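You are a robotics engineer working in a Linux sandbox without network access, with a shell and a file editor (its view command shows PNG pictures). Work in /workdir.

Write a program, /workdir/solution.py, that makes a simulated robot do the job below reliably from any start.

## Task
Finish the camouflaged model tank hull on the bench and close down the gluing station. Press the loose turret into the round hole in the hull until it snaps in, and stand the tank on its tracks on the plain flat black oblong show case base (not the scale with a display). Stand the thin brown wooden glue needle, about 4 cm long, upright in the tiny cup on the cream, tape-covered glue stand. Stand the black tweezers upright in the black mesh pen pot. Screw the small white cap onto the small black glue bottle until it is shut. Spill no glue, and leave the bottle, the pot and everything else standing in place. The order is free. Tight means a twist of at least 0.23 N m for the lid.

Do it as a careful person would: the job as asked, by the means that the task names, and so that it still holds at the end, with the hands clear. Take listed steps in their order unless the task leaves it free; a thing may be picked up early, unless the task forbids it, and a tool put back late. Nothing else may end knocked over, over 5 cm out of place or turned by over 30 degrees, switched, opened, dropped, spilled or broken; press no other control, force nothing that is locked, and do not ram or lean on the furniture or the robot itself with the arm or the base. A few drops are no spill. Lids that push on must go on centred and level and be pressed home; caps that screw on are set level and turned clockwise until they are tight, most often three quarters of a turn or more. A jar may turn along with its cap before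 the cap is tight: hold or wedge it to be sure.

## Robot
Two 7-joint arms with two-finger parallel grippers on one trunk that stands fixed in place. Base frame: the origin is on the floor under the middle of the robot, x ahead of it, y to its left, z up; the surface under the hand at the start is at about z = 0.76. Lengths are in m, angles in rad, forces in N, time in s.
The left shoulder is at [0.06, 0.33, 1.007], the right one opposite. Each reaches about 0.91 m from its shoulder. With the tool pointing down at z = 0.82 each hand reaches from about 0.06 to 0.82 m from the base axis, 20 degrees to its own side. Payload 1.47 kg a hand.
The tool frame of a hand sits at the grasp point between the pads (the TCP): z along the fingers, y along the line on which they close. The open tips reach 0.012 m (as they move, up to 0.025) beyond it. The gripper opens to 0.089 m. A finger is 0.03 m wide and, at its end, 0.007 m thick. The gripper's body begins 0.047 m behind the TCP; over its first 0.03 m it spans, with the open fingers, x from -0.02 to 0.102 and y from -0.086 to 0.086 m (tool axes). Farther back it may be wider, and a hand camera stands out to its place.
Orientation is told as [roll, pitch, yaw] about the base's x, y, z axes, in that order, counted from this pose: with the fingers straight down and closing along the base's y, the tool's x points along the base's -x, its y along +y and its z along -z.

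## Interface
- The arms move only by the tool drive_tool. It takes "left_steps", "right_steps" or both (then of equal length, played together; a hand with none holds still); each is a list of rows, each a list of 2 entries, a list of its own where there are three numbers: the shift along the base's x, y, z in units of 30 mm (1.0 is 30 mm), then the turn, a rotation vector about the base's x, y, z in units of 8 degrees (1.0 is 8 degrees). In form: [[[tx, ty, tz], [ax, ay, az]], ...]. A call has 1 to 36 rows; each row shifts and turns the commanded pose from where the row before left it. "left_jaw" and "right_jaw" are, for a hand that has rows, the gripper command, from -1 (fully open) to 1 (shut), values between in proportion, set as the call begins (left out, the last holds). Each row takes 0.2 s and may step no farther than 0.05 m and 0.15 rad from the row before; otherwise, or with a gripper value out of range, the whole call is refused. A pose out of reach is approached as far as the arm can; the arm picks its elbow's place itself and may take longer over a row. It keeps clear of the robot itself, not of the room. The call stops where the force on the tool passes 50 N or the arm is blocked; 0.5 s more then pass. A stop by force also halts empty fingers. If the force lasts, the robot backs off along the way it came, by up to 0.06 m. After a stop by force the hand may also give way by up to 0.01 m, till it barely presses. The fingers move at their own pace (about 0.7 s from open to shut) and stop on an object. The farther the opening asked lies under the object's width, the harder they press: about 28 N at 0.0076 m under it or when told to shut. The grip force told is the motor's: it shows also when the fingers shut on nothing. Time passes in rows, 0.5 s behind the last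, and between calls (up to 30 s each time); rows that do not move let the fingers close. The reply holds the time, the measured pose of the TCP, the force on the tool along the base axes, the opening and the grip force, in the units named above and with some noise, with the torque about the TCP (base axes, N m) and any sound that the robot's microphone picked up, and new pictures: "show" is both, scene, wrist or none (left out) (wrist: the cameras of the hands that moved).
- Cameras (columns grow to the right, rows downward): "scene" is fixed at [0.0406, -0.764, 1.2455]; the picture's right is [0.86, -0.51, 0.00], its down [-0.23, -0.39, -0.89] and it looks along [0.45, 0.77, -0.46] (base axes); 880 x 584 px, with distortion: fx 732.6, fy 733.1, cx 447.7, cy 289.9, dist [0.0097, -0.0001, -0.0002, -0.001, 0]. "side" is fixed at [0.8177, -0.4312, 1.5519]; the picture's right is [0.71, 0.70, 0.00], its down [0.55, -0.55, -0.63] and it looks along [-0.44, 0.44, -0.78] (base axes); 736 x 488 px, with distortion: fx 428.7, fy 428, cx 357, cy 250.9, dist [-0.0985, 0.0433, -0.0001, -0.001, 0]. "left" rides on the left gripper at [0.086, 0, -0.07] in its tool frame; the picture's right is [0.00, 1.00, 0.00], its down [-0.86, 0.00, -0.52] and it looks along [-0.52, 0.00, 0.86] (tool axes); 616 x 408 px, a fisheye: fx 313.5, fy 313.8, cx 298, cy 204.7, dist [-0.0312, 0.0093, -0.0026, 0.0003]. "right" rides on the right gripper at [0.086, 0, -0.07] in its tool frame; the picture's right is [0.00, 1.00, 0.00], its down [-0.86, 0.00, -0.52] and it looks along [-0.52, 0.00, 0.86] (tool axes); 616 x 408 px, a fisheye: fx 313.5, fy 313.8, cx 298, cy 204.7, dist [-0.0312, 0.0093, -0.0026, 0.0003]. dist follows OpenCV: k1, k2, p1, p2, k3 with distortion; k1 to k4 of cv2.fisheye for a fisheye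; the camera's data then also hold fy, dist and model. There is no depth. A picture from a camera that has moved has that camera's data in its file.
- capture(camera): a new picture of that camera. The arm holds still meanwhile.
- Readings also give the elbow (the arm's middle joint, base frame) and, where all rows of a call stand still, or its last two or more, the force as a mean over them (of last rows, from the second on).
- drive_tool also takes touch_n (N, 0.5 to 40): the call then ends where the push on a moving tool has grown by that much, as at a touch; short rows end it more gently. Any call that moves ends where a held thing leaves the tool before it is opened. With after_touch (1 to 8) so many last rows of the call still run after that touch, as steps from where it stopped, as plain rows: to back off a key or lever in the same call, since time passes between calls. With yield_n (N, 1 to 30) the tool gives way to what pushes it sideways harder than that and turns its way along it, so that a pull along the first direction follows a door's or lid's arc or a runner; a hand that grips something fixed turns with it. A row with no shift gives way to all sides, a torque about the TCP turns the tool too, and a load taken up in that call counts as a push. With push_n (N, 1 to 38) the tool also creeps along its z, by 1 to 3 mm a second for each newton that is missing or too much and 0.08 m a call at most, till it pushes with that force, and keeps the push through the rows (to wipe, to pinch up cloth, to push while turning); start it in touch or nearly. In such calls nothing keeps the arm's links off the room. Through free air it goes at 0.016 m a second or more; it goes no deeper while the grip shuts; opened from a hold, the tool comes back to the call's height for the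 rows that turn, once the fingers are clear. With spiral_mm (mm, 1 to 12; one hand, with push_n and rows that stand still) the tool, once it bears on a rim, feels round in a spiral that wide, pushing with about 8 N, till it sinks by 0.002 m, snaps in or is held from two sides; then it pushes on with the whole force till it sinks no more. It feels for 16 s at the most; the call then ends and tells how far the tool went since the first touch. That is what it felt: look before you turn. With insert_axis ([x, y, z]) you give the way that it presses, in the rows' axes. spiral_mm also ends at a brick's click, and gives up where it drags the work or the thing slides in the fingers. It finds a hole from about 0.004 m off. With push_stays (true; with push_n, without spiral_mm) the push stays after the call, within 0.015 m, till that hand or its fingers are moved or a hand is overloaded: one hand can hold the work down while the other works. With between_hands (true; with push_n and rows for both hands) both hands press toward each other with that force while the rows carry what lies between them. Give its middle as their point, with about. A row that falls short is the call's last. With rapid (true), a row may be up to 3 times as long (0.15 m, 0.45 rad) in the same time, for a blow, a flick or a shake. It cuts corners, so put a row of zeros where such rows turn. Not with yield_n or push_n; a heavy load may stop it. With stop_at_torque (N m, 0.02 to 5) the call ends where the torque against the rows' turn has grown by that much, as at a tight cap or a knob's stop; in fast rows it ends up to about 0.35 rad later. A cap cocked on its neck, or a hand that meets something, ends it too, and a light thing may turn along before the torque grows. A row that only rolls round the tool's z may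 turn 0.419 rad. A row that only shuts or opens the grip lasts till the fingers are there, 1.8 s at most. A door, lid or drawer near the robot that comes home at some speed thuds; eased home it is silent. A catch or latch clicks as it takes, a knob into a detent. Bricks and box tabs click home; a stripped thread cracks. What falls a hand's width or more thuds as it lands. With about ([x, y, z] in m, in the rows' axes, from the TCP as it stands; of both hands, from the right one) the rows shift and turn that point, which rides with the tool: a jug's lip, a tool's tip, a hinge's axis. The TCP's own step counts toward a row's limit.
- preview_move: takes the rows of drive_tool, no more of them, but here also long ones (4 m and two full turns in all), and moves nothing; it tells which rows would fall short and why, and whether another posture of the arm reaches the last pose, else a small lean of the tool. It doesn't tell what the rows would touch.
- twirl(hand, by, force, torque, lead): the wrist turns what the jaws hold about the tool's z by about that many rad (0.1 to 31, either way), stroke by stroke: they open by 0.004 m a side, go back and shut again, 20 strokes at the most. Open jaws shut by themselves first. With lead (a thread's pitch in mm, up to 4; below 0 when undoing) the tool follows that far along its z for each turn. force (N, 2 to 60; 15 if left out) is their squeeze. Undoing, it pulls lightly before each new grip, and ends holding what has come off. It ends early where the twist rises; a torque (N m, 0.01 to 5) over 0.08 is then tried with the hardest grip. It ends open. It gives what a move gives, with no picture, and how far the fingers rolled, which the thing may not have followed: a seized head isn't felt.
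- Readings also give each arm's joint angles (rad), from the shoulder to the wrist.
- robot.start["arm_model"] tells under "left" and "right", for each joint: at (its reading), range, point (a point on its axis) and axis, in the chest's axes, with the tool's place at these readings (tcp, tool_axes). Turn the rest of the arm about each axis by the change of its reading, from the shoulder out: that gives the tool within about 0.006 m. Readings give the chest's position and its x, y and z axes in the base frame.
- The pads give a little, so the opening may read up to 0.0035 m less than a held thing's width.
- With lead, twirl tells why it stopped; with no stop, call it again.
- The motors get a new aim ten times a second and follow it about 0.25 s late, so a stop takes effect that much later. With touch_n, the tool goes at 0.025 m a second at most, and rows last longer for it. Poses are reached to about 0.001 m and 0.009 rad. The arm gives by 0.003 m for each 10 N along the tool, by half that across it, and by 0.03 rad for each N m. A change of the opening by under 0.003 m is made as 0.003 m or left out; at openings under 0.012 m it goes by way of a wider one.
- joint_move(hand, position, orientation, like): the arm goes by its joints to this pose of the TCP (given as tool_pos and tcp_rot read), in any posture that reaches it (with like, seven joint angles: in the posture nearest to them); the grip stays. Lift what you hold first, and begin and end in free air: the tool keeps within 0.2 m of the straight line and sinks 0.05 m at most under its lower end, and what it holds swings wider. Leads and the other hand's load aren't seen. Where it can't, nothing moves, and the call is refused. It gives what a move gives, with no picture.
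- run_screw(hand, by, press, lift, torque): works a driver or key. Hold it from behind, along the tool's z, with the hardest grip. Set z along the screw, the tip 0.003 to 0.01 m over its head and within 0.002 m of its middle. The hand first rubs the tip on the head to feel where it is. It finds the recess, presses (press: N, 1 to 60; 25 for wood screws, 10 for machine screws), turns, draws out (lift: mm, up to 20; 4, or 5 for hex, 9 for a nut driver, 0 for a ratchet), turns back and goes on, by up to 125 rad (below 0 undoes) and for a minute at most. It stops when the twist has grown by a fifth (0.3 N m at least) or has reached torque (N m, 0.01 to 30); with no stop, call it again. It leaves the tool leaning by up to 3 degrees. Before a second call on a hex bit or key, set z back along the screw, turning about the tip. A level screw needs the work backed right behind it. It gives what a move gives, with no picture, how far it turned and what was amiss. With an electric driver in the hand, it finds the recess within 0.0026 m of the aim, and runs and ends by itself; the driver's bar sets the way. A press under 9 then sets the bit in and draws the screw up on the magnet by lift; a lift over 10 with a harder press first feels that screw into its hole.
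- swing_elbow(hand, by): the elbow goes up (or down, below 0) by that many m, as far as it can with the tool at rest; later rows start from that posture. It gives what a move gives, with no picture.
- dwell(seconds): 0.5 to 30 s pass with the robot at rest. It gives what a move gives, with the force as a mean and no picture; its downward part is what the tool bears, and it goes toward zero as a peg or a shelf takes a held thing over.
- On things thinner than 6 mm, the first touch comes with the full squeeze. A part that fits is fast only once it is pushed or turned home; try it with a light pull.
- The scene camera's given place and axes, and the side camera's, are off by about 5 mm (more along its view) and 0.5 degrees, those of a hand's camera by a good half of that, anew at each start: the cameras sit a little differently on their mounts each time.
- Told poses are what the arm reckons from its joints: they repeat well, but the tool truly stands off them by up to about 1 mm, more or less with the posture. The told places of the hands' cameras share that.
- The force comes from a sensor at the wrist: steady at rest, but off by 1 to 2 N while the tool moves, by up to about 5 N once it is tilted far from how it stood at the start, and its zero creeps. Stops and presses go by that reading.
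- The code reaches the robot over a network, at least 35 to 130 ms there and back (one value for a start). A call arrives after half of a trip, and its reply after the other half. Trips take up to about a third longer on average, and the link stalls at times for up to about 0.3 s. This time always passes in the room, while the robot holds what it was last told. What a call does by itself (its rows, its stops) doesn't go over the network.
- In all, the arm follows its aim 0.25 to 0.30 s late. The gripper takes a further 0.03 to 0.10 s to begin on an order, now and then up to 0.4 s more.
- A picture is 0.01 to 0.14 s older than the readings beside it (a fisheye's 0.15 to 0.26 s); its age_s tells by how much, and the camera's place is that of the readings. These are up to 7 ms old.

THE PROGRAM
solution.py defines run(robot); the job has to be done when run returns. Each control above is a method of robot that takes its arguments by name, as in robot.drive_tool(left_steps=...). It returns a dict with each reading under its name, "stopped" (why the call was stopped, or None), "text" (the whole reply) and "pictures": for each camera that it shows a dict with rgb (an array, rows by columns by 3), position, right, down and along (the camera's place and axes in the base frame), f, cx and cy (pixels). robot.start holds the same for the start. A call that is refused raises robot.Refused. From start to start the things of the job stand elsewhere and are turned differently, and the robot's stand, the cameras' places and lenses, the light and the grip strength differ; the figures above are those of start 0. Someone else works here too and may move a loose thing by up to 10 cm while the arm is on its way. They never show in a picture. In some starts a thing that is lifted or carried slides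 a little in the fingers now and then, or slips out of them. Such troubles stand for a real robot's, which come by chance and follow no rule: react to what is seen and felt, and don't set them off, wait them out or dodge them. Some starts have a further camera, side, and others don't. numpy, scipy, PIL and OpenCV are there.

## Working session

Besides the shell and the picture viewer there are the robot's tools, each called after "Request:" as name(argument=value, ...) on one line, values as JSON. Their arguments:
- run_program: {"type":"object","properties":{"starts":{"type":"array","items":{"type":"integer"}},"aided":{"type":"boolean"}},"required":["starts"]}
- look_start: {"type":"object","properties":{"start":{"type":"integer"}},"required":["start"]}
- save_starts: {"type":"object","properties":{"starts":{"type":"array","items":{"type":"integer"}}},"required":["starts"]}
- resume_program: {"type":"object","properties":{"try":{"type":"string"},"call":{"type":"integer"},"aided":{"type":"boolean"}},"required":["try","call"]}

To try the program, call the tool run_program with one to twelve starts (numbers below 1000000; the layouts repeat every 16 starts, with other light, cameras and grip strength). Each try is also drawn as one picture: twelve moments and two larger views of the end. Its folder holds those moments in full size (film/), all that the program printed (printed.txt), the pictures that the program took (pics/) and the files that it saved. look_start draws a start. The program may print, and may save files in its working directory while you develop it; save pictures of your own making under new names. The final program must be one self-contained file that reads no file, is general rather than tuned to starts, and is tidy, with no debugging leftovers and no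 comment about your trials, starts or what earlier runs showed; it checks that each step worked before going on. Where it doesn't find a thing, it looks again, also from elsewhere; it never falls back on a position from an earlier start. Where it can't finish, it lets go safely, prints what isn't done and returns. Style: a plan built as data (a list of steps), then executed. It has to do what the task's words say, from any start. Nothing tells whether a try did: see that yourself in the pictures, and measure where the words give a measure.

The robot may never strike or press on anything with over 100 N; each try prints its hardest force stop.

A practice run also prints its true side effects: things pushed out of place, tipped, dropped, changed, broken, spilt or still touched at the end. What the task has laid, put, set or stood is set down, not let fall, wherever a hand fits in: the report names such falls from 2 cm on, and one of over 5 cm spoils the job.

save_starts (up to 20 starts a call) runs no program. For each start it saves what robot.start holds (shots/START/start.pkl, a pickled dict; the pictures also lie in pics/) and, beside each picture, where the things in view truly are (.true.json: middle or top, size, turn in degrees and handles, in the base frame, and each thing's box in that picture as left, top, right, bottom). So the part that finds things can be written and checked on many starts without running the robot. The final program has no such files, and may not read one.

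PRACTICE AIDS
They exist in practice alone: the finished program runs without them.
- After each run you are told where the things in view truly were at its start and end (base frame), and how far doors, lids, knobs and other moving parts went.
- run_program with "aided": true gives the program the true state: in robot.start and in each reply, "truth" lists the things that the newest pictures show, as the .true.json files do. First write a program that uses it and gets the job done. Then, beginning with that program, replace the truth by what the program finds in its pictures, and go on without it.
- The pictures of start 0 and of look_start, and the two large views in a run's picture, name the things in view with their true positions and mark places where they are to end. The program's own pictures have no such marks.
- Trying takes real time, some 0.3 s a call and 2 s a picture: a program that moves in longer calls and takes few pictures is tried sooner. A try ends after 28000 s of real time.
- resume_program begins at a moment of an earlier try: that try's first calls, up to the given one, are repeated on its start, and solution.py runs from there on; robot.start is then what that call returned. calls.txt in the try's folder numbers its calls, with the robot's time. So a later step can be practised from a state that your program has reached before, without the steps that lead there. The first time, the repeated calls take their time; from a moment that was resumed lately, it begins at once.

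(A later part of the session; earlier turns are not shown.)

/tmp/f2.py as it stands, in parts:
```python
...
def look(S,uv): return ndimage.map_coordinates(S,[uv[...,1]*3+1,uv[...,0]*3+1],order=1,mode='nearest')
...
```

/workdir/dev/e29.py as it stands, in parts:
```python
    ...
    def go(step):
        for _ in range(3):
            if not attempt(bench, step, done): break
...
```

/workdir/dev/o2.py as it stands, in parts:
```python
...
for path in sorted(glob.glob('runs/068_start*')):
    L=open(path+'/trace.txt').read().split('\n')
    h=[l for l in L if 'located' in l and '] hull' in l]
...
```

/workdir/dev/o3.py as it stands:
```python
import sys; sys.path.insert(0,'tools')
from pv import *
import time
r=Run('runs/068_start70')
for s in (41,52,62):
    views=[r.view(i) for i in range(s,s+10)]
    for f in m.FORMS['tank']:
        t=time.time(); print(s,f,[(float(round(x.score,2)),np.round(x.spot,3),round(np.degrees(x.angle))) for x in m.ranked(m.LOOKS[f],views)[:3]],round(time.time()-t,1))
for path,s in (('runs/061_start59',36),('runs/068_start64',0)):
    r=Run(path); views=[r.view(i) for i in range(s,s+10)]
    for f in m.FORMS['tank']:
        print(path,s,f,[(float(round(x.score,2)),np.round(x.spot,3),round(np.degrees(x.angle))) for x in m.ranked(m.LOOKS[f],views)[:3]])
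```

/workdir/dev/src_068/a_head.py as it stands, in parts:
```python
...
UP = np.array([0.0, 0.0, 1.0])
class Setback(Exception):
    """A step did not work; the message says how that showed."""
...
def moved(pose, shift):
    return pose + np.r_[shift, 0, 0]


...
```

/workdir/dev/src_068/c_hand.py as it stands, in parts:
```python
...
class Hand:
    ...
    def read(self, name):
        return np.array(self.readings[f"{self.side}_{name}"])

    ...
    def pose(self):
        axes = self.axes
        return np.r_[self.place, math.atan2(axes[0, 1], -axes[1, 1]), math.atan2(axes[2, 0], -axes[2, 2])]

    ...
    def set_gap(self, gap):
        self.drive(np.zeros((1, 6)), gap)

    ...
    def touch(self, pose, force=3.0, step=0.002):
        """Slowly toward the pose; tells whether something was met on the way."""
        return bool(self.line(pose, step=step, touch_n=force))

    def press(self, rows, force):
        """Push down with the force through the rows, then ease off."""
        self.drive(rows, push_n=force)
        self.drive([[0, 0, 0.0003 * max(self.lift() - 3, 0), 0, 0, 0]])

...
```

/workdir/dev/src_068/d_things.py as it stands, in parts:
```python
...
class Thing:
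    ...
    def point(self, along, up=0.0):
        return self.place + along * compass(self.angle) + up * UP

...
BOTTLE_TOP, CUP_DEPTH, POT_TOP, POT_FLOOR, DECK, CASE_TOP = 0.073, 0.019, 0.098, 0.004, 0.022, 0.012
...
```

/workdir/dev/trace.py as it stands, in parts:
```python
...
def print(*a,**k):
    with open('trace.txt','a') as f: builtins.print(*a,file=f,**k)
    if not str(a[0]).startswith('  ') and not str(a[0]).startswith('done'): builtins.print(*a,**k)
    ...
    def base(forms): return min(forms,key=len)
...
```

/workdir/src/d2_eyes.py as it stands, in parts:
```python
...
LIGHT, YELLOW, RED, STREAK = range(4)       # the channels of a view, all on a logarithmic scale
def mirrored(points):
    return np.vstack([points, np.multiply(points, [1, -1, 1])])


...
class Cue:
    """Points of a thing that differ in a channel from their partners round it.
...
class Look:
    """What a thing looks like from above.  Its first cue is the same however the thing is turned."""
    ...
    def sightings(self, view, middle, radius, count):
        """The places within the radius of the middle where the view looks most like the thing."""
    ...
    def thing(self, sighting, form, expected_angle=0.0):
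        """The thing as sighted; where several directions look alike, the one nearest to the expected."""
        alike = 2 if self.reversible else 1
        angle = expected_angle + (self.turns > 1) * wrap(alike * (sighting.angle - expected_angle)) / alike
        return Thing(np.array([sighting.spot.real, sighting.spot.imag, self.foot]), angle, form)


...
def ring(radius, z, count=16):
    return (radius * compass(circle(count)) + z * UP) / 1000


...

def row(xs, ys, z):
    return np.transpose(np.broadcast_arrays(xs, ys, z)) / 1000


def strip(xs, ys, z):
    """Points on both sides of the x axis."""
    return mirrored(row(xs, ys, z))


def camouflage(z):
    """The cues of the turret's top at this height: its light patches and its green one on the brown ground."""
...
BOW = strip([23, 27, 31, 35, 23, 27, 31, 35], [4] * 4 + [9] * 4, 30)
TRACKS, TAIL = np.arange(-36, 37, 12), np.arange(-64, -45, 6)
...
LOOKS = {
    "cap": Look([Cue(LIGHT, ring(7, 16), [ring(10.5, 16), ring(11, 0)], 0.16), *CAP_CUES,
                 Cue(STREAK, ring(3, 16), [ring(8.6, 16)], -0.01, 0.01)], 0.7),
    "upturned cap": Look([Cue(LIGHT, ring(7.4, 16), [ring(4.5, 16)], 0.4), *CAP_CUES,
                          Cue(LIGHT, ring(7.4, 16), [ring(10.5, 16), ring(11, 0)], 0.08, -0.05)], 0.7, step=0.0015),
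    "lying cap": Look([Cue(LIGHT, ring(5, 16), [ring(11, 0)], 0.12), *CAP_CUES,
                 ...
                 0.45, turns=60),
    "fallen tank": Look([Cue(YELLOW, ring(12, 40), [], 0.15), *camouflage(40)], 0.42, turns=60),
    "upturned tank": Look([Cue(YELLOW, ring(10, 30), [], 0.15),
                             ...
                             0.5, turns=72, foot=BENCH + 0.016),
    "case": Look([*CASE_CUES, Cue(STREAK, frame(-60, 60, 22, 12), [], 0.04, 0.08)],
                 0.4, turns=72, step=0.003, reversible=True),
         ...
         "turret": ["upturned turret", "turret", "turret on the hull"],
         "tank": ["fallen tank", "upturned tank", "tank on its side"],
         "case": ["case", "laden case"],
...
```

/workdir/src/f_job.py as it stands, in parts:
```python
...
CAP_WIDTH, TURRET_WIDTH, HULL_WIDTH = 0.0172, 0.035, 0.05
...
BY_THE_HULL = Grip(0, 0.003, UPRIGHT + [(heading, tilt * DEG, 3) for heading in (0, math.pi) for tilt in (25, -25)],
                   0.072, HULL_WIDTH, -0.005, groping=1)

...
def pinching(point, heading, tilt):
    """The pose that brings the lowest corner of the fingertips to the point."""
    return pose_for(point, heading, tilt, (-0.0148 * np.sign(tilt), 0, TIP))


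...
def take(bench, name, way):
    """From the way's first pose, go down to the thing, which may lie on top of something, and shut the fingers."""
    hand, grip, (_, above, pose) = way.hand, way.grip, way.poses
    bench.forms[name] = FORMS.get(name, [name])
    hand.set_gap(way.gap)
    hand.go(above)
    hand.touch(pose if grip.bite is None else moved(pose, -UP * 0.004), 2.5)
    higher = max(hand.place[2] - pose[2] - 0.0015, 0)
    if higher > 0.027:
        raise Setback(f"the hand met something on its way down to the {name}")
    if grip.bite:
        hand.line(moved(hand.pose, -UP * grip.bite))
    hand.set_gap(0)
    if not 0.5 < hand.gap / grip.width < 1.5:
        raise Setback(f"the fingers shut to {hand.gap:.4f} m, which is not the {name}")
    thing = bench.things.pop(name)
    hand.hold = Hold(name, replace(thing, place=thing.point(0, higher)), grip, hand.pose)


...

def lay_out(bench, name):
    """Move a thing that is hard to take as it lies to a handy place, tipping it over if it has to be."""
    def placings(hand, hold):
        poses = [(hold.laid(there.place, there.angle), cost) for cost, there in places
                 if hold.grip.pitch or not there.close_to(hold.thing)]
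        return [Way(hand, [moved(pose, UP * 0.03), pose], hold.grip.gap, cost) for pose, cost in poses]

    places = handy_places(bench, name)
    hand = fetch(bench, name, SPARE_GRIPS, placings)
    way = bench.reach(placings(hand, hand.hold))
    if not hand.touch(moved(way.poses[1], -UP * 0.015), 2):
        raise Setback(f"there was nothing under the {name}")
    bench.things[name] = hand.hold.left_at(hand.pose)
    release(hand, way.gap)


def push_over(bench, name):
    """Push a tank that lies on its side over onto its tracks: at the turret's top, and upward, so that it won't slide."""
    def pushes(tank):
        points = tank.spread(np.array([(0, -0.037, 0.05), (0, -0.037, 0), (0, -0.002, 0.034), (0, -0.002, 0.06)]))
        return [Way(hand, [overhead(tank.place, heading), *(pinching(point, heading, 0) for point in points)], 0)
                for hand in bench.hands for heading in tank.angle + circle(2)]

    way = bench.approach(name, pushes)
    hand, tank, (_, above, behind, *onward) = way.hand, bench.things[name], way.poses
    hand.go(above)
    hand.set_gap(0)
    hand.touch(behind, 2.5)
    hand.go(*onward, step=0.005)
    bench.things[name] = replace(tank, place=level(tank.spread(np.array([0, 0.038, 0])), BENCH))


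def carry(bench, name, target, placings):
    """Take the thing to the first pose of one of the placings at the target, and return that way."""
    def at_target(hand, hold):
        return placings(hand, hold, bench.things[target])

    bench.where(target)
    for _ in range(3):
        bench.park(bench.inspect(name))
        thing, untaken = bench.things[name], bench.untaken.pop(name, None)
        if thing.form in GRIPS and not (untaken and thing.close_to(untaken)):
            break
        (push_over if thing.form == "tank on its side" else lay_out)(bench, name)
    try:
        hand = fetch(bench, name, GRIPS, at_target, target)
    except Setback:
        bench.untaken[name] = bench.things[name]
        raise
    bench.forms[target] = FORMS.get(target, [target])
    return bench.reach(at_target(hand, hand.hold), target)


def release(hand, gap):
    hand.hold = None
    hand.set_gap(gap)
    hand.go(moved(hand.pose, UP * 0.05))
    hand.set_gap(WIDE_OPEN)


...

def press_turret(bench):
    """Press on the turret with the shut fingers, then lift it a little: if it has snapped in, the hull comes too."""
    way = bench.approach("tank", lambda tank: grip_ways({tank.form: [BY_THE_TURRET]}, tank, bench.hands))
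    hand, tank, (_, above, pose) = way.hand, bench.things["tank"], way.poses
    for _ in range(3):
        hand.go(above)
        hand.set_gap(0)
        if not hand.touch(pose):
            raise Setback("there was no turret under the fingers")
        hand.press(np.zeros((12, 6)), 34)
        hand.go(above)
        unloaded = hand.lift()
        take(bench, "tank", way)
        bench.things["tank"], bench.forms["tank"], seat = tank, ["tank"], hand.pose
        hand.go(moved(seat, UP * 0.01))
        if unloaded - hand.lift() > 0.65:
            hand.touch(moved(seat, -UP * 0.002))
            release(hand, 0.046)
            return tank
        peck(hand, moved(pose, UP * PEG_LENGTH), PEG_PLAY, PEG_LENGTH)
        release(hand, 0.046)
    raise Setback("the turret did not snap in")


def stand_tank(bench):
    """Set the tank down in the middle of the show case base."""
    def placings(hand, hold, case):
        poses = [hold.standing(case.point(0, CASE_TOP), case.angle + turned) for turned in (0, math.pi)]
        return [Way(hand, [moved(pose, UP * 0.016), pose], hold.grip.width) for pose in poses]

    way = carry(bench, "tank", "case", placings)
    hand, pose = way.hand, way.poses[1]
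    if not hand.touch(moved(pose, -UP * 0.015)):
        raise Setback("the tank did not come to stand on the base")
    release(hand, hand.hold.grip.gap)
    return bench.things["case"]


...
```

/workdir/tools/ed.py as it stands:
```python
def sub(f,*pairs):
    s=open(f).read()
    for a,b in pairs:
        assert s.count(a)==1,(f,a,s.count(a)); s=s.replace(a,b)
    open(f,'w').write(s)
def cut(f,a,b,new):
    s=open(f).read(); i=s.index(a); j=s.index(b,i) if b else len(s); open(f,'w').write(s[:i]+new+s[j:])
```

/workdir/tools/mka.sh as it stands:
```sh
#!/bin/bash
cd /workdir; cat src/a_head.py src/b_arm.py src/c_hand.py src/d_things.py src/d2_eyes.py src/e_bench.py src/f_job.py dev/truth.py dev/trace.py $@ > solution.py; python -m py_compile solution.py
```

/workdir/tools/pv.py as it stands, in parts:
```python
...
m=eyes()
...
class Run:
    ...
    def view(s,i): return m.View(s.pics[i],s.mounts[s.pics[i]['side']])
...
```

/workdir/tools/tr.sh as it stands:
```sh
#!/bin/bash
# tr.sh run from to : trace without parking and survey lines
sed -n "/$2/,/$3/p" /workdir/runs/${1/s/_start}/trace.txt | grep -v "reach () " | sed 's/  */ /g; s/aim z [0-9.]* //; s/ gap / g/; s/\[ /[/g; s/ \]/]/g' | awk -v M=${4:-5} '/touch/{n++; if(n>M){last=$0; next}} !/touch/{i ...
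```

Request:
run_program(starts=[70,52,62], aided=true)

```text
start 70: the program crashed; ended at 211 s after 135 calls; force stops 0; side effects: none; picture: runs/069_start70/film.png
truly, at the start (base frame, m): model tank hull middle [0.51, 0.209, 0.771], turned 6.0 degrees; case top [0.38, 0.256, 0.772], turned -93.0 degrees; glue needle middle [0.323, 0.175, 0.762], turned -90.0 degrees; glue cup top [0.381, 0.009, 0.779], turned -90.0 degrees; black tweezers middle [0.277, -0.072, 0.764], turned 82.0 degrees; pen pot top [0.687, -0.173, 0.764], turned 41.0 degrees; lens glue bottle middle [0.41, -0.243, 0.796], turned -116.0 degrees; show case middle [0.38, 0.256, 0.766], turned -93.0 degrees; model stowage box middle [0.455, 0.08, 0.761], turned 20.0 degrees; holographic foil sheet middle [0.395, -0.091, 0.76], its own corners [[0.332, -0.065, 0.76], [0.349, -0.142, 0.765], [0.458, -0.118, 0.76], [0.441, -0.04, 0.76]], 100% lying open; clear backing film middle [0.338, -0.146, 0.76], its own corners [[0.321, -0.124, 0.76], [0.334, -0.173, 0.76], [0.355, -0.167, 0.76], [0.342, -0.119, 0.76]], 100% lying open; used foil sheet middle [0.41, -0.162, 0.76], its own corners [[0.359, -0.143, 0.76], [0.373, -0.201, 0.76], [0.46, -0.181, 0.76], [0.447, -0.122, 0.76]], 100% lying open; curing box power switch middle [0.545, -0.315, 0.866], turned to 8.0 degrees (shut 8.0, open -8.0); model road wheel middle [0.434, -0.03, 0.766], turned 83.0 degrees; model stowage box middle [0.415, -0.019, 0.766], turned -61.0 degrees; black tweezers leaf middle [0.272, -0.08, 0.764], turned to -0.0 degrees (shut 0.0, open 2.0)
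truly, at the end (base frame, m): model tank hull middle [0.427, 0.161, 0.771], turned 66.0 degrees; case top [0.38, 0.256, 0.772], turned -93.0 degrees; glue needle middle [0.323, 0.175, 0.762], turned -90.0 degrees; glue cup top [0.381, 0.009, 0.779], turned -90.0 degrees; black tweezers middle [0.277, -0.072, 0.764], turned 82.0 degrees; pen pot top [0.687, -0.173, 0.764], turned 41.0 degrees; lens glue bottle middle [0.41, -0.243, 0.796], turned -116.0 degrees; curing box start button middle [0.545, -0.44, 0.867], slid to -0.0 (shut 0.0, open 0.004); nearly empty bag of model parts middle [0.375, 0.404, 0.765]; curing box power switch middle [0.545, -0.315, 0.866], turned to 8.0 degrees (shut 8.0, open -8.0); curing box cord middle [0.417, -0.574, 0.775]; show case middle [0.38, 0.256, 0.766], turned -93.0 degrees; dusting brush middle [0.512, 0.395, 0.765], turned -86.0 degrees; curing box middle [0.6, -0.38, 0.812], turned -90.0 degrees; curing box drawer middle [0.549, -0.38, 0.782], slid to 0.0 (shut 0.0, open 0.15); fume fan cord middle [0.515, -0.607, 0.779]
truly, parts that move: curing box power switch turns from 8 (shut) to -8 (open) degrees: 8 at the start, 8 to 8 on the way, 8 at the end; black tweezers leaf turns from 0 (shut) to 2 (open) degrees: -0 at the start, -0 to -0 on the way, -0 at the end; curing box start button slides from 0 (shut) to 4 (open) mm: -0 at the start, -0 to -0 on the way, -0 at the end; zero button slides from 0 (shut) to 4 (open) mm: -0 at the start, -0 to -0 on the way, -0 at the end; count button slides from 0 (shut) to 5 (open) mm: -0 at the start, -0 to -0 on the way, -0 at the end; curing box drawer slides from 0 (shut) to 150 (open) mm: 0 at the start, 0 to 0 on the way, 0 at the end; fume fan switch turns from 8 (shut) to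 -8 (open) degrees: 8 at the start, 8 to 8 on the way, 8 at the end; fan rotor turns from 0 (shut) to 360 (open) degrees: 0 at the start, 0 to 0 on the way, 0 at the end
setup the tank slipped out of the fingers
SIDE
Traceback (most recent call last):
  File "solution.py", line 2000, in run
    hand=bench.hover(bench.hands,tank.place+[0.02*h,0,0],0.186); bench.things["tank"]=tank; bench.close_look(hand,"tank"); bench.mishaps.append(bench.tried[-1])
                                 ^^^^
UnboundLocalError: cannot access local variable 'tank' where it is not associated with a value

start 52: the program crashed; ended at 290 s after 170 calls; force stops 0; side effects: none; picture: runs/069_start52/film.png
truly, at the start (base frame, m): model tank hull middle [0.409, 0.103, 0.771], turned 19.0 degrees; case top [0.38, 0.22, 0.772], turned -90.0 degrees; glue needle middle [0.323, 0.125, 0.762], turned -90.0 degrees; glue cup top [0.381, -0.041, 0.779], turned -90.0 degrees; black tweezers middle [0.317, -0.26, 0.764], turned 174.0 degrees; pen pot top [0.637, -0.195, 0.764], turned -162.0 degrees; lens glue bottle middle [0.544, -0.172, 0.796], turned -138.0 degrees; curing box power switch middle [0.545, -0.365, 0.866], turned to 8.0 degrees (shut 8.0, open -8.0); show case middle [0.38, 0.22, 0.766], turned -90.0 degrees; used foil sheet middle [0.41, -0.212, 0.76], its own corners [[0.359, -0.193, 0.76], [0.373, -0.251, 0.76], [0.46, -0.231, 0.76], [0.447, -0.172, 0.76]], 100% lying open; holographic foil sheet middle [0.395, -0.141, 0.76], its own corners [[0.332, -0.115, 0.76], [0.349, -0.192, 0.765], [0.458, -0.168, 0.76], [0.441, -0.09, 0.76]], 100% lying open; lid middle [0.53, -0.22, 0.768], turned -90.0 degrees; model road wheel middle [0.434, -0.08,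 0.766], turned 83.0 degrees; model stowage box middle [0.455, 0.03, 0.761], turned 20.0 degrees; clear backing film middle [0.338, -0.196, 0.76], its own corners [[0.321, -0.174, 0.76], [0.334, -0.223, 0.76], [0.355, -0.217, 0.76], [0.342, -0.169, 0.76]], 100% lying open; model stowage box middle [0.415, -0.069, 0.766], turned -61.0 degrees
truly, at the end (base frame, m): model tank hull middle [0.728, 0.023, 0.771], turned 23.0 degrees; case top [0.38, 0.22, 0.772], turned -90.0 degrees; glue needle middle [0.323, 0.125, 0.762], turned -90.0 degrees; glue cup top [0.381, -0.041, 0.779], turned -90.0 degrees; black tweezers middle [0.317, -0.26, 0.764], turned 174.0 degrees; pen pot top [0.637, -0.195, 0.764], turned -162.0 degrees; lens glue bottle middle [0.544, -0.172, 0.796], turned -138.0 degrees; model turret middle [0.74, -0.005, 0.784], turned 24.0 degrees; magnifying glass middle [0.581, -0.047, 0.769], turned -65.0 degrees; pen pot middle [0.637, -0.195, 0.809], turned -162.0 degrees; foil offcut middle [0.508, 0.001, 0.76], its own corners [[0.48, 0.041, 0.76], [0.489, -0.043, 0.76], [0.533, -0.039, 0.76], [0.535, 0.047, 0.76]], 100% lying open; foil snippet middle [0.465, -0.012, 0.76], its own corners [[0.455, -0.008, 0.76], [0.457, -0.02, 0.76], [0.475, -0.016, 0.76], [0.473, -0.004, 0.76]], 100% lying open; foil snippet middle [0.466, 0.008, 0.76], its own corners [[0.458, 0.017, 0.76], [0.456, 0.001, 0.76], [0.474, -0.001, 0.76], [0.476, 0.015, 0.76]], 100% lying open; model stowage box middle [0.455, 0.03, 0.761], turned 20.0 degrees; model stowage box middle [0.433, -0.06, 0.766], turned 5.0 degrees; model stowage box middle [0.434, -0.069, 0.766], turned 85.0 degrees
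truly, parts that move: curing box power switch turns from 8 (shut) to -8 (open) degrees: 8 at the start, 8 to 8 on the way, 8 at the end; curing box start button slides from 0 (shut) to 4 (open) mm: -0 at the start, -0 to -0 on the way, -0 at the end; zero button slides from 0 (shut) to 4 (open) mm: -0 at the start, -0 to -0 on the way, -0 at the end; count button slides from 0 (shut) to 5 (open) mm: -0 at the start, -0 to -0 on the way, -0 at the end; black tweezers leaf turns from 0 (shut) to 2 (open) degrees: -0 at the start, -0 to -0 on the way, -0 at the end; curing box drawer slides from 0 (shut) to 150 (open) mm: 0 at the start, 0 to 0 on the way, 0 at the end; fume fan switch turns from 8 (shut) to -8 (open) degrees: 8 at the start, 8 to 8 on the way, 8 at the end; fan rotor turns from 0 (shut) to 360 (open) degrees: 0 at the start, 0 to 0 on the way, 0 at the end
rolled [ 6.926e-01 -1.000e-04  8.095e-01] stopped in row 22 (left hand): the force on the tool changed by as much as was asked; the commanded pose now lies on the row's line, as far along as the tool got
Traceback (most recent call last):
  File "solution.py", line 1997, in run
    bench.stand_clear(); print('SIDE')
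    ~~~~~~~~~~~~~~~~~^^
  File "solution.py", line 1293, in stand_clear
    self.park(hand)
    ~~~~~~~~~^^^^^^
  File "solution.py", line 1185, in park
    self.reach([Way(hand, [pose_for(hand.rest, heading, LOOK_TILT)], hand.gap) for heading in circle(8)],
    ~~~~~~~~~~^^^^^^^^^^^^^^^^^^^^^^^^^^^^^^^^^^^^^^^^^^^^^^^^^^^^^^^^^^^^^^^^^^^^^^^^^^^^^^^^^^^^^^^^^^^
  File "solution.py", line 1901, in reach
    t=time.process_time(); w=r0(self,ways,*touching,then=then)
                             ~~^^^^^^^^^^^^^^^^^^^^^^^^^^^^^^^
  File "solution.py", line 1174, in reach
    if route.way.hand.travel(self.room(), route):
       ~~~~~~~~~~~~~~~~~~~~~^^^^^^^^^^^^^^^^^^^^
  File "solution.py", line 1893, in travel
    r=v0(self,room,route)
  File "solution.py", line 580, in travel
    self.rise(room)
    ~~~~~~~~~^^^^^^
  File "solution.py", line 569, in rise
    return self.go(top)
           ~~~~~~~^^^^^
  File "solution.py", line 448, in go
    stopped = self.line(*poses, **options)
  File "solution.py", line 1909, in line
    F=self.read('wrist_force'); r=ln0(self,*poses,step=step,**k)
                                  ~~~^^^^^^^^^^^^^^^^^^^^^^^^^^^
  File "solution.py", line 441, in line
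    raise Setback(f"the {self.side} arm was at the end of its reach")
<run_path>.Setback: the left arm was at the end of its reach

start 62: the program ran to its end; ended at 1603 s after 1175 calls; force stops 0; side effects: none; picture: runs/069_start62/film.png
truly, at the start (base frame, m): model tank hull middle [0.43, 0.169, 0.771], turned 161.0 degrees; case top [0.256, 0.253, 0.773], turned -64.0 degrees; glue needle middle [0.273, 0.175, 0.762], turned -90.0 degrees; glue cup top [0.331, 0.009, 0.779], turned -90.0 degrees; black tweezers middle [0.201, -0.209, 0.764], turned -85.0 degrees; pen pot top [0.583, -0.211, 0.764], turned 180.0 degrees; lens glue bottle middle [0.413, -0.244, 0.796], turned 124.0 degrees; curing box power switch middle [0.495, -0.315, 0.866], turned to 8.0 degrees (shut 8.0, open -8.0); lid middle [0.48, -0.17, 0.768], turned -90.0 degrees; used foil sheet middle [0.36, -0.162, 0.76], its own corners [[0.309, -0.143, 0.76], [0.323, -0.201, 0.76], [0.41, -0.181, 0.76], [0.397, -0.122, 0.76]], 100% lying open; pen pot middle [0.583, -0.211, 0.809], turned 180.0 degrees; model stowage box middle [0.405, 0.08, 0.761], turned 20.0 degrees; holographic foil sheet middle [0.345, -0.091, 0.76], its own corners [[0.282, -0.065, 0.76], [0.299, -0.142, 0.765], [0.408, -0.118, 0.76], [0.391, -0.04, 0.76]], 100% lying open; foil snippet middle [0.416, 0.058, 0.76], its own corners [[0.408, 0.067, 0.76], [0.406, 0.051, 0.76], [0.424, 0.049, 0.76], [0.426, 0.065, 0.76]], 100% lying open; model road wheel middle [0.384, -0.03, 0.766], turned 83.0 degrees; foil offcut middle [0.458, 0.051, 0.76], its own corners [[0.43, 0.091, 0.76], [0.439, 0.007, 0.76], [0.483, 0.011, 0.76], [0.485, 0.097, 0.76]], 100% lying open
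truly, at the end (base frame, m): model tank hull middle [0.317, 0.165, 0.771], turned 178.0 degrees; case top [0.252, 0.26, 0.772], turned -64.0 degrees; glue cup top [0.331, 0.009, 0.779], turned -90.0 degrees; black tweezers middle [0.201, -0.209, 0.764], turned -85.0 degrees; pen pot top [0.583, -0.211, 0.764], turned 180.0 degrees; lens glue bottle middle [0.413, -0.244, 0.796], turned 124.0 degrees; curing box start button middle [0.495, -0.44, 0.867], slid to -0.0 (shut 0.0, open 0.004); curing box power switch middle [0.495, -0.315, 0.866], turned to 8.0 degrees (shut 8.0, open -8.0); nearly empty bag of model parts middle [0.325, 0.404, 0.765]; curing box cord middle [0.367, -0.574, 0.775]; curing box middle [0.55, -0.38, 0.812], turned -90.0 degrees; model turret middle [0.271, 0.264, 0.781], turned 116.0 degrees; dusting brush middle [0.462, 0.395, 0.765], turned -86.0 degrees; curing box drawer middle [0.499, -0.38, 0.782], slid to 0.0 (shut 0.0, open 0.15); show case middle [0.252, 0.26, 0.766], turned -64.0 degrees; fume fan switch middle [0.6, -0.63, 0.936], turned to 8.0 degrees (shut 8.0, open -8.0)
truly, parts that move: curing box power switch turns from 8 (shut) to -8 (open) degrees: 8 at the start, 8 to 8 on the way, 8 at the end; curing box start button slides from 0 (shut) to 4 (open) mm: -0 at the start, -0 to -0 on the way, -0 at the end; zero button slides from 0 (shut) to 4 (open) mm: -0 at the start, -0 to -0 on the way, -0 at the end; count button slides from 0 (shut) to 5 (open) mm: -0 at the start, -0 to -0 on the way, -0 at the end; curing box drawer slides from 0 (shut) to 150 (open) mm: 0 at the start, 0 to 0 on the way, 0 at the end; fume fan switch turns from 8 (shut) to -8 (open) degrees: 8 at the start, 8 to 8 on the way, 8 at the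 end; black tweezers leaf turns from 0 (shut) to 2 (open) degrees: -0 at the start, -0 to -0 on the way, -0 at the end; fan rotor turns from 0 (shut) to 360 (open) degrees: 0 at the start, 0 to 0 on the way, 0 at the end
rolled [0.3292 0.1713 0.8095] stopped in row 21 (right hand): the force on the tool changed by as much as was asked; the commanded pose now lies on the row's line, as far along as the tool got
SIDE
Thing(place=array([0.2741402 , 0.17763184, 0.76      ]), angle=1.3941686561124196, form='fallen tank')
Thing(place=array([0.27373582, 0.17776569, 0.76      ]), angle=1.3942149606252472, form='fallen tank')
setup the tank slipped out of the fingers
UPTURNED
setback, stand the tank on the show case base: no tank on its base is to be seen
setback, stand the tank on the show case base: no tank on its base is to be seen
setback, stand the tank on the show case base: nowhere to be seen: tank
set()
```

```bash
cd /workdir; tools/tr.sh 069s62 'SIDE' 'zzzz' | cut -c1-190| head -120
```

```text
SIDE
 [21 t=278] model tank hull: [0.329, 0.163, 0.771] 162.0 -> [0.273, 0.178, 0.778] 161.0 tilt 10
 [21 t=278] model turret: [0.34, 0.192, 0.784] 160.0 -> [0.28, 0.204, 0.797] 167.0 tilt 10
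 located [21] ['fallen tank', 'upturned tank', 'tank on its side'] [[], [], []] None
 located [22] ['fallen tank', 'upturned tank', 'tank on its side'] [[], [], []] None
 found fallen tank 0.77 [0.2733 0.176] 81
 located [33] fallen tank 0.81 [0.2741 0.1776] 80
Thing(place=array([0.2741402 , 0.17763184, 0.76]), angle=1.3941686561124196, form='fallen tank')
 located [34] fallen tank 0.80 [0.2737 0.1778] 80
Thing(place=array([0.27373582, 0.17776569, 0.76]), angle=1.3942149606252472, form='fallen tank')
 handy cpu 3.6 [(2.7, 0.36, 0.14, 80), (2.7, 0.36, 0.14, 260), (3.2, 0.38, 0.2, 215), (3.3, 0.41, 0.26, 80), (3.4, 0.41, 0.26, 260), (3.5, 0.36, 0.14, 215)]
 reach ('tank',) right [0.2671 0.1403 0.8261] [80. 31.] -> [0.2737 0.1778 0.7882] [80. 0.] cost 1.0 cpu 1.3 t 372
 located [35] fallen tank 0.85 [0.2741 0.1792] 80
 touch True [0.2735 0.1788 0.7875] [80. 0.] F [0.1 -0.4 1.2] g0.0724
 shut right 0.0537 [0.2728 0.1794 0.7928] [80. 0.] F [0.3 0. 1.5]
 STOPPED drive_tool stopped in row 8 (right hand): the held thing left the tool; the commanded pose is now the measured one [0.3576 0.1407 0.8347] [80. 0.] t 386
setup the tank slipped out of the fingers
UPTURNED
 [36 t=397] model tank hull: [0.273, 0.178, 0.778] 161.0 -> [0.319, 0.166, 0.771] 175.0 tilt 0
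 [36 t=397] show case: [0.256, 0.253, 0.767] -64.0 -> [0.254, 0.255, 0.766] -64.0 tilt 0
 [36 t=397] model turret: [0.28, 0.204, 0.797] 167.0 -> [0.308, 0.194, 0.785] -155.0 tilt 0
 found fallen tank 0.79 [0.3168 0.1724] 117
 located [46] fallen tank 0.76 [0.3172 0.1706] 118
 located [47] case 0.82 [0.2572 0.2571] 26 err [3.2 2.1] -0.4
 reach ('tank',) right [0.3348 0.1369 0.8261] [118. 31.] -> [0.3172 0.1706 0.7882] [118. 0.] cost 0.0 cpu 0.2 t 469
 located [48] fallen tank 0.79 [0.317 0.172] 118
 touch True [0.3164 0.1732 0.7979] [118. -0.] F [0.6 -0.5 1.] g0.0721
 shut right 0.0356 [0.3164 0.1741 0.8068] [118. 0.] F [1.2 1.4 5.4]
 reach ('case',) right [0.2591 0.258 0.8316] [26. 0.] -> [0.2591 0.258 0.8106] [26. 0.] cost 0.1 cpu 0.1 t 484
 touch True [0.2588 0.2566 0.803] [26. -0.] F [0.4 0.3 1.] g0.0356
 [49 t=495] model turret: [0.308, 0.194, 0.785] -155.0 -> [0.278, 0.267, 0.781] 118.0 tilt 0
 located [49] ['tank on its base'] [[]] None
 located [50] ['tank on its base'] [[]] None
 located [51] ['tank on its base'] [[]] None
setback, stand the tank on the show case base: no tank on its base is to be seen
 found fallen tank 0.63 [0.257 0.2571] 30
 located [62] ['fallen tank', 'upturned tank', 'tank on its side'] [[0.38], [], []] None
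 found fallen tank 0.81 [0.2569 0.257] 30
 located [73] ['fallen tank', 'upturned tank', 'tank on its side'] [[0.39], [], []] None
 found tank on its side 0.27 [0.1595 0.4375] 175
 located [84] ['fallen tank', 'upturned tank', 'tank on its side'] [[], [], []] None
 found fallen tank 0.54 [0.2565 0.2586] 30
 located [95] fallen tank 0.43 [0.2558 0.2568] 30
 located [96] case 0.60 [0.2494 0.2529] 27 err [-5.6 -3.1] 0.7
 reach ('tank',) left [0.2888 0.2757 0.8261] [210. 31.] -> [0.2534 0.2555 0.7921] [210. 25.] cost 4.0 cpu 0.6 t 795
 located [97] ['fallen tank', 'upturned tank', 'tank on its side'] [[0.42], [], []] None
 located [98] fallen tank 0.51 [0.2556 0.2564] 30
 reach ('tank',) left [0.2228 0.2372 0.8261] [30. 31.] -> [0.258 0.2578 0.7921] [30. 25.] cost 4.0 cpu 0.2 t 822
 located [99] ['fallen tank', 'upturned tank', 'tank on its side'] [[0.41], [], []] None
 located [100] ['fallen tank', 'upturned tank', 'tank on its side'] [[0.36], [], []] None
 found fallen tank 0.77 [0.2562 0.2573] 30
 located [111] fallen tank 0.46 [0.2561 0.256] 30
 reach ('tank',) left [0.2892 0.2747 0.8261] [210. 31.] -> [0.2537 0.2546 0.7921] [210. 25.] cost 6.0 cpu 0.4 t 919
 located [112] ['fallen tank', 'upturned tank', 'tank on its side'] [[0.4], [], []] None
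 located [113] fallen tank 0.44 [0.256 0.2558] 30
 reach ('tank',) left [0.2229 0.237 0.8261] [30. 31.] -> [0.2584 0.2572 0.7921] [30. 25.] cost 6.0 cpu 0.3 t 947
 located [114] fallen tank 0.44 [0.257 0.2553] 30
 touch True [0.2592 0.2567 0.794] [30. 25.] F [0.3 -0.6 1.] g0.0721
 shut left 0.0348 [0.2594 0.2562 0.8007] [30. 25.] F [-0.1 -0.3 7.5]
 reach ('case',) left [0.2517 0.254 0.8333] [27. 25.] -> [0.2517 0.254 0.8123] [27. 25.] cost 0.1 cpu 0.1 t 959
 touch True [0.2521 0.2535 0.8008] [27. 24.] F [0.5 -0.3 0.9] g0.0348
 [115 t=971] model turret: [0.278, 0.267, 0.781] 118.0 -> [0.271, 0.264, 0.781] 116.0 tilt 0
 [115 t=971] show case: [0.254, 0.255, 0.766] -64.0 -> [0.252, 0.26, 0.766] -64.0 tilt 0
 located [115] ['tank on its base'] [[]] None
 located [116] ['tank on its base'] [[]] None
 located [117] ['tank on its base'] [[]] None
setback, stand the tank on the show case base: no tank on its base is to be seen
 found tank on its side 0.46 [0.3658 0.1544] -89
 located [128] ['fallen tank', 'upturned tank', 'tank on its side'] [[], [], []] None
 found tank on its side 0.42 [0.2128 0.3222] 94
 located [139] ['fallen tank', 'upturned tank', 'tank on its side'] [[], [], []] None
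 found ['fallen tank', 'upturned tank', 'tank on its side'] 0.42 None
 found tank on its side 0.37 [0.2184 -0.2205] 93
 located [160] ['fallen tank', 'upturned tank', 'tank on its side'] [[], [], []] None
 found ['fallen tank', 'upturned tank', 'tank on its side'] 0.37 None
 found tank on its side 0.40 [0.213 0.477] -90
 located [181] ['fallen tank', 'upturned tank', 'tank on its side'] [[], [], []] None
 found ['fallen tank', 'upturned tank', 'tank on its side'] 0.40 None
 found tank on its side 0.41 [0.221 0.3063] 96
 located [202] ['fallen tank', 'upturned tank', 'tank on its side'] [[], [], []] None
 found tank on its side 0.40 [0.3636 0.1546] -91
setback, stand the tank on the show case base: nowhere to be seen: tank
set()
```

```bash
cd /workdir; tools/tr.sh 069s70 'done: press' 'zzzz' | cut -c1-190| head -30; tools/tr.sh 069s52 'done: press' 'zzzz' | cut -c1-190| head -30
```

```text
done: press the turret home
 located [16] tank 0.78 [0.5125 0.2022] -82 err [1. -2.4] 1.4
 handy cpu 2.0 [(4.1, 0.42, 0.15, 143), (4.4, 0.42, 0.15, -37), (4.9, 0.69, 0.11, 143), (5.1, 0.69, 0.11, -37), (5.3, 0.69, 0.11, 188), (5.5, 0.42, 0.15, 53)]
 reach ('tank',) left [0.5069 0.2398 0.8261] [-82. 31.] -> [0.5125 0.2022 0.7882] [-82. 0.] cost 0.0 cpu 3.7 t 190
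 located [17] tank 0.82 [0.5122 0.2027] -81 err [0.8 -1.9] 1.7
 touch False [0.5109 0.2025 0.7853] [-81. 0.] F [0.2 -0.1 0.1] g0.0722
 shut left 0.05 [0.5099 0.2026 0.7917] [-81. 0.] F [-0.3 0.3 2.5]
 STOPPED drive_tool stopped in row 13 (left hand): the held thing left the tool; the commanded pose is now the measured one [0.418 0.15 0.8332] [-37. 0.] t 204
setup the tank slipped out of the fingers
SIDE
done: press the turret home
 located [16] tank 0.78 [0.4122 0.0991] -68 err [1. -1.5] 3.1
 handy cpu 1.4 [(6.3, 0.69, 0.0, 112), (6.3, 0.69, 0.0, -68), (7.3, 0.69, 0.06, 157), (7.8, 0.69, 0.06, -23), (7.8, 0.69, 0.0, 157), (7.8, 0.69, 0.06, 112)]
 reach ('tank',) left [0.3979 0.1344 0.8261] [-68. 31.] -> [0.4122 0.0991 0.7882] [-68. 0.] cost 0.0 cpu 5.3 t 202
 located [17] tank 0.78 [0.4125 0.099] -68 err [1.3 -1.7] 2.7
 touch False [0.4121 0.0978 0.7845] [-68. 0.] F [0.2 0.1 0.4] g0.072
 shut left 0.0499 [0.4119 0.0973 0.789] [-68. 1.] F [-0.1 0. 0.4]
 touch True [0.6908 -0.0029 0.7893] [-68. 1.] F [0.1 0. 0.6] g0.0499
 reach ('tank',) left [0.6763 0.0336 0.8261] [-68. 31.] -> [0.6903 -0.0017 0.8077] [-68. 0.] cost 0.0 cpu 0.2 t 238
 [18 t=239] model tank hull: [0.409, 0.103, 0.771] 19.0 -> [0.688, 0.002, 0.771] 21.0 tilt 0
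 [18 t=239] model turret: [0.419, 0.075, 0.785] 20.0 -> [0.7, -0.026, 0.784] 23.0 tilt 0
 located [18] fallen tank 0.61 [0.6909 -0.0027] -65
 located [19] fallen tank 0.60 [0.6912 -0.0023] -65
 reach ('tank',) left [0.6753 0.0322 0.8261] [-65. 31.] -> [0.6912 -0.0023 0.8077] [-65. 0.] cost 2.0 cpu 0.2 t 259
 located [20] fallen tank 0.66 [0.6911 -0.0027] -65
 touch False [0.6917 -0.0016 0.8087] [-65. -0.] F [-0.1 0.3 0.1] g0.046
 shut left 0.0356 [0.6916 -0.0013 0.8083] [-65. -0.] F [0.1 0.2 0.4]
rolled [6.926e-01 -1.000e-04 8.095e-01] stopped in row 22 (left hand): the force on the tool changed by as much as was asked; the commanded pose now lies on the row's lin
```

```bash
cd /workdir; export OMP_NUM_THREADS=1; python3 - <<'E'
import sys; sys.path.insert(0,'tools')
from ed import *
cut('src/f_job.py','def push_over(','def carry(','')
sub('src/f_job.py',
("""        (push_over if thing.form == "tank on its side" else lay_out)(bench, name)
""","""        lay_out(bench, name)
"""),
("""    if not 0.5 < hand.gap / grip.width < 1.5:
""","""    if abs(hand.gap - grip.width) >= min(grip.width / 2, 0.009):
"""),
("0.072, HULL_WIDTH, -0.005, groping=1)","0.078, HULL_WIDTH, -0.005, groping=1)"),
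('''def press_turret(bench):
    """Press on the turret with the shut fingers, then lift it a little: if it has snapped in, the hull comes too."""
''','''def press_home(hand, pose):
    """Press with the shut fingers on the turret, which they meet on their way down to the pose."""
    above = moved(pose, UP * 0.035)
    hand.go(above)
    hand.set_gap(0)
    if not hand.touch(pose):
        raise Setback("there was no turret under the fingers")
    hand.press(np.zeros((12, 6)), 34)
    hand.go(above)


def press_turret(bench):
    """Press on the turret, then lift it a little: if it has snapped in, the hull comes too."""
'''),
('''    hand, tank, (_, above, pose) = way.hand, bench.things["tank"], way.poses
    for _ in range(3):
        hand.go(above)
        hand.set_gap(0)
        if not hand.touch(pose):
            raise Setback("there was no turret under the fingers")
        hand.press(np.zeros((12, 6)), 34)
        hand.go(above)
''','''    hand, tank, pose = way.hand, bench.things["tank"], way.poses[-1]
    for _ in range(3):
        press_home(hand, pose)
'''),
('''    """Set the tank down in the middle of the show case base."""
''','''    """Set the tank down in the middle of the show case base; a fall may have loosened its turret."""
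'''),
('''    hand, pose = way.hand, way.poses[1]
    if not hand.touch(moved(pose, -UP * 0.015)):
        raise Setback("the tank did not come to stand on the base")
    release(hand, hand.hold.grip.gap)
    return bench.things["case"]
''','''    hand, hold, case = way.hand, way.hand.hold, bench.things["case"]
    if not hand.touch(moved(way.poses[1], -UP * 0.015)):
        raise Setback("the tank did not come to stand on the base")
    release(hand, hold.grip.gap)
    if hold.thing.form == "fallen tank":
        press_home(hand, pinching(case.point(0, CASE_TOP + DECK), hand.pose[3], 0))
    return case
'''))
cut('src/d2_eyes.py','    "fallen tank": Look(','    "case": Look(','''    "fallen tank": Look([Cue(YELLOW, ring(12, 40), [], 0.15), *camouflage(40),
                         *(Cue(YELLOW, strip(x, [4, 8], 27), [], 0.1, 0.02) for x in (-34, 30))], 0.42, turns=60),
    "upturned tank": Look([Cue(YELLOW, ring(10, 30), [], 0.15), Cue(STREAK, BOW, [BOW - [0.06, 0, 0]], 0.012, -0.012),
                           *(Cue(LIGHT, track, [belly], -0.5) for track, belly in
                             zip(np.split(strip(TRACKS, 20, 34), 2), np.split(strip(TRACKS, 11, 30), 2))),
                           Cue(LIGHT, strip(TRACKS, 20, 34), [strip(TRACKS, 27, 34)], -0.3, 0.2),
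                           *(Cue(YELLOW, strip(inner, [3, 10], 28), [strip(outer, [6, 12], 22)], 0.12, -0.03)
                             for inner, outer in ((-46, -62), (40, 55)))], 0.5, turns=120),
''')
sub('src/d2_eyes.py',
('''def row(xs, ys, z):
    return np.transpose(np.broadcast_arrays(xs, ys, z)) / 1000


def strip(xs, ys, z):
    """Points on both sides of the x axis."""
    return mirrored(row(xs, ys, z))
''','''def strip(xs, ys, z):
    """Points on both sides of the x axis."""
    return mirrored(np.transpose(np.broadcast_arrays(xs, ys, z))) / 1000
'''),
('''["fallen tank", "upturned tank", "tank on its side"]''','''["fallen tank", "upturned tank"]'''))
E
cat > dev/o4.py <<'E'
import sys; sys.path.insert(0,'tools')
from pv import *
import re,dataclasses
new=m.LOOKS['fallen tank']; old=dataclasses.replace(new,cues=new.cues[:-2]); up=m.LOOKS['upturned tank']
for path in sys.argv[1:]:
    r=Run(path); L=open(path+'/trace.txt').read()
    s=''
    for g in re.finditer(r"located \[(\d+)\] (tank|fallen tank|turret|hull|\['fallen tank'|\['tank'\])",L):
        i=int(g[1]); v=r.view(i); b=lambda look:max([x.score for x in look.sightings(v,v.spot,0.03,2)],default=0)
        s+=f" {i}:{g[2][:4]} {b(old):.2f}/{b(new):.2f}/{b(up):.2f}"
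    print(path[5:],s,flush=True)
E
nproc; for g in "runs/069_start62" "runs/067_start50 runs/067_start51 runs/067_start52" "runs/061_start61 runs/061_start59" "runs/068_start6[2-7]"; do timeout 200 python3 dev/o4.py $g & done; wait; python3 dev/o3.py | sed 's/np.complex128//g'
```

```text
1
067_start50  10:turr 0.00/0.00/0.00 11:turr 0.00/0.00/0.00 12:turr 0.00/0.00/0.00 13:turr 0.00/0.00/0.00 29:turr 0.00/0.00/0.00 30:hull 0.24/0.21/0.00 31:turr 0.25/0.00/0.00 32:tank 0.67/0.67/0.00 33:tank 0.71/0.71/0.00 34:tank 0.64/0.64/0.00 35:tank 0.54/0.54/0.00 37:tank 0.46/0.46/0.00 48:tank 0.79/0.79/0.00 50:tank 0.73/0.73/0.00 67:tank 0.80/0.80/0.00
068_start62  38:turr 0.00/0.00/0.00 39:hull 0.00/0.00/0.00 40:turr 0.00/0.00/0.00 41:tank 0.77/0.77/0.00 42:tank 0.68/0.68/0.00 43:tank 0.65/0.65/0.00 44:tank 0.71/0.71/0.00 45:tank 0.68/0.68/0.00 46:tank 0.71/0.71/0.00 47:tank 0.73/0.73/0.00 49:tank 0.68/0.68/0.00 50:tank 0.82/0.82/0.00
068_start63  27:turr 0.00/0.00/0.00 28:hull 0.23/0.00/0.00 29:turr 0.00/0.00/0.00 30:turr 0.00/0.00/0.00 31:hull 0.23/0.00/0.00 32:turr 0.00/0.00/0.00 33:turr 0.00/0.00/0.00 34:hull 0.00/0.00/0.00 35:turr 0.00/0.00/0.00 36:tank 0.76/0.76/0.00 37:tank 0.71/0.71/0.00 38:tank 0.73/0.73/0.00 39:tank 0.66/0.66/0.00 41:tank 0.58/0.58/0.00 42:tank 0.87/0.87/0.00
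067_start51  10:turr 0.00/0.00/0.00 11:turr 0.00/0.00/0.00 12:turr 0.29/0.00/0.00 13:turr 0.48/0.00/0.00 24:turr 0.32/0.00/0.00 25:hull 0.19/0.00/0.00 26:turr 0.35/0.00/0.00 27:tank 0.76/0.76/0.00 28:tank 0.74/0.74/0.00 29:tank 0.73/0.73/0.00 30:tank 0.60/0.60/0.00 32:tank 0.69/0.69/0.00 43:tank 0.75/0.75/0.00 46:tank 0.74/0.74/0.00 50:tank 0.85/0.85/0.00
069_start62  10:turr 0.00/0.00/0.00 11:hull 0.24/0.00/0.00 12:turr 0.00/0.00/0.00 13:tank 0.82/0.82/0.00 14:tank 0.69/0.69/0.00 15:tank 0.76/0.76/0.00 16:tank 0.62/0.62/0.00 17:tank 0.67/0.67/0.00 18:fall 0.67/0.67/0.00 19:fall 0.70/0.70/0.00 20:fall 0.72/0.72/0.00 21:['fa 0.00/0.00/0.00 22:['fa 0.00/0.00/0.00 33:fall 0.81/0.81/0.00 34:fall 0.81/0.81/0.00 35:fall 0.86/0.86/0.00 46:fall 0.77/0.68/0.00 48:fall 0.79/0.69/0.00 62:['fa 0.39/0.00/0.00 73:['fa 0.41/0.00/0.00 84:['fa 0.00/0.00/0.00 95:fall 0.43/0.00/0.00 97:['fa 0.39/0.00/0.00 98:fall 0.52/0.00/0.00 99:['fa 0.42/0.00/0.00 100:['fa 0.36/0.00/0.00 111:fall 0.46/0.00/0.00 112:['fa 0.00/0.00/0.00 113:fall 0.44/0.00/0.00 114:fall 0.43/0.00/0.00 128:['fa 0.00/0.00/0.00 139:['fa 0.00/0.00/0.00 160:['fa 0.00/0.00/0.00 181:['fa 0.00/0.00/0.00 202:['fa 0.00/0.00/0.00
061_start61  29:turr 0.00/0.00/0.00 30:hull 0.24/0.00/0.00 31:turr 0.00/0.00/0.00 42:turr 0.22/0.00/0.00 43:hull 0.26/0.00/0.00 44:turr 0.00/0.00/0.00 55:turr 0.00/0.00/0.00 56:hull 0.21/0.00/0.00 57:turr 0.00/0.00/0.00 68:turr 0.20/0.00/0.00 69:hull 0.22/0.00/0.00 70:turr 0.00/0.00/0.00 71:tank 0.74/0.74/0.00 72:tank 0.71/0.71/0.00 73:tank 0.70/0.70/0.00 74:tank 0.60/0.60/0.00 76:tank 0.58/0.58/0.00 90:['ta 0.68/0.68/0.00 101:['ta 0.68/0.68/0.00 112:tank 0.77/0.77/0.00 114:['ta 0.68/0.68/0.00 115:tank 0.79/0.79/0.00 116:['ta 0.65/0.65/0.00 117:tank 0.82/0.82/0.00 118:['ta 0.70/0.70/0.00 119:tank 0.81/0.81/0.00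 120:tank 0.77/0.77/0.00 121:['ta 0.68/0.68/0.00 132:tank 0.81/0.81/0.00 134:['ta 0.68/0.68/0.00 135:['ta 0.66/0.66/0.00 146:tank 0.82/0.82/0.00 147:tank 0.77/0.77/0.00
068_start64  40:turr 0.00/0.00/0.00 41:hull 0.00/0.00/0.00 42:turr 0.00/0.00/0.00 43:tank 0.67/0.67/0.00 44:tank 0.70/0.70/0.00 45:tank 0.73/0.73/0.00 46:tank 0.65/0.65/0.00 48:tank 0.67/0.67/0.00 49:tank 0.79/0.79/0.00
067_start52  10:turr 0.00/0.00/0.00 11:turr 0.00/0.00/0.00 12:turr 0.22/0.00/0.00 13:turr 0.00/0.00/0.00 16:turr 0.00/0.00/0.00 17:hull 0.00/0.00/0.00 18:turr 0.23/0.00/0.00 19:tank 0.76/0.76/0.00 20:tank 0.69/0.69/0.00 21:tank 0.71/0.71/0.00 22:tank 0.67/0.67/0.00 24:tank 0.66/0.66/0.00 35:tank 0.73/0.73/0.00 37:tank 0.73/0.73/0.00
061_start59  24:turr 0.00/0.00/0.00 25:hull 0.34/0.00/0.00 26:turr 0.00/0.00/0.00 27:tank 0.73/0.73/0.00 28:tank 0.63/0.63/0.00 29:tank 0.76/0.76/0.00 30:tank 0.62/0.62/0.00 32:tank 0.62/0.62/0.00 46:tank 0.57/0.57/0.00 48:tank 0.67/0.67/0.00 49:tank 0.82/0.82/0.00
068_start65  24:turr 0.00/0.00/0.00 25:hull 0.22/0.00/0.00 26:turr 0.00/0.00/0.00 27:tank 0.68/0.68/0.00 28:tank 0.70/0.70/0.00 29:tank 0.70/0.70/0.00 30:tank 0.55/0.55/0.00 32:tank 0.58/0.58/0.00 33:tank 0.76/0.76/0.00
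068_start66  24:turr 0.00/0.00/0.00 25:hull 0.28/0.00/0.00 26:turr 0.00/0.00/0.00 27:tank 0.72/0.72/0.00 28:tank 0.63/0.63/0.00 29:tank 0.66/0.66/0.00 30:tank 0.59/0.59/0.00 32:tank 0.61/0.61/0.00 33:tank 0.81/0.81/0.00
068_start67  24:turr 0.00/0.00/0.00 36:hull 0.00/0.00/0.00 37:turr 0.00/0.00/0.00 38:tank 0.69/0.69/0.00 39:tank 0.65/0.65/0.00 40:tank 0.67/0.67/0.00 41:tank 0.61/0.61/0.00 43:tank 0.63/0.63/0.00 44:tank 0.86/0.86/0.00
41 fallen tank [(0.11, (0.365+0.012j), 50), (0.1, (0.421+0.026j), 54), (0.07, (0.411+0.035j), 252)] 1.1
41 upturned tank [(0.99, (0.528+0.171j), 246), (0.99, (0.531+0.18j), 246)] 2.0
52 fallen tank [(0.09, (0.247+0.29j), 68), (0.09, (0.248+0.301j), 68), (0.09, (0.366+0.012j), 47)] 1.0
52 upturned tank [(1.0, (0.531+0.175j), 248)] 1.7
62 fallen tank [(0.5, (0.221-0.537j), 42), (0.23, (0.365+0.011j), 60)] 0.9
62 upturned tank [(1.0, (0.531+0.177j), 247), (1.0, (0.524+0.172j), 242)] 1.8
runs/061_start59 36 fallen tank [(0.63, (0.326+0.088j), 323), (0.1, (0.374-0.019j), 54), (0.09, (0.375-0.026j), 55)]
runs/061_start59 36 upturned tank []
runs/068_start64 0 fallen tank [(0.09, (0.376-0.028j), 53), (0.08, (0.377-0.019j), 53), (0.04, (0.361+0.011j), 151)]
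runs/068_start64 0 upturned tank []
```

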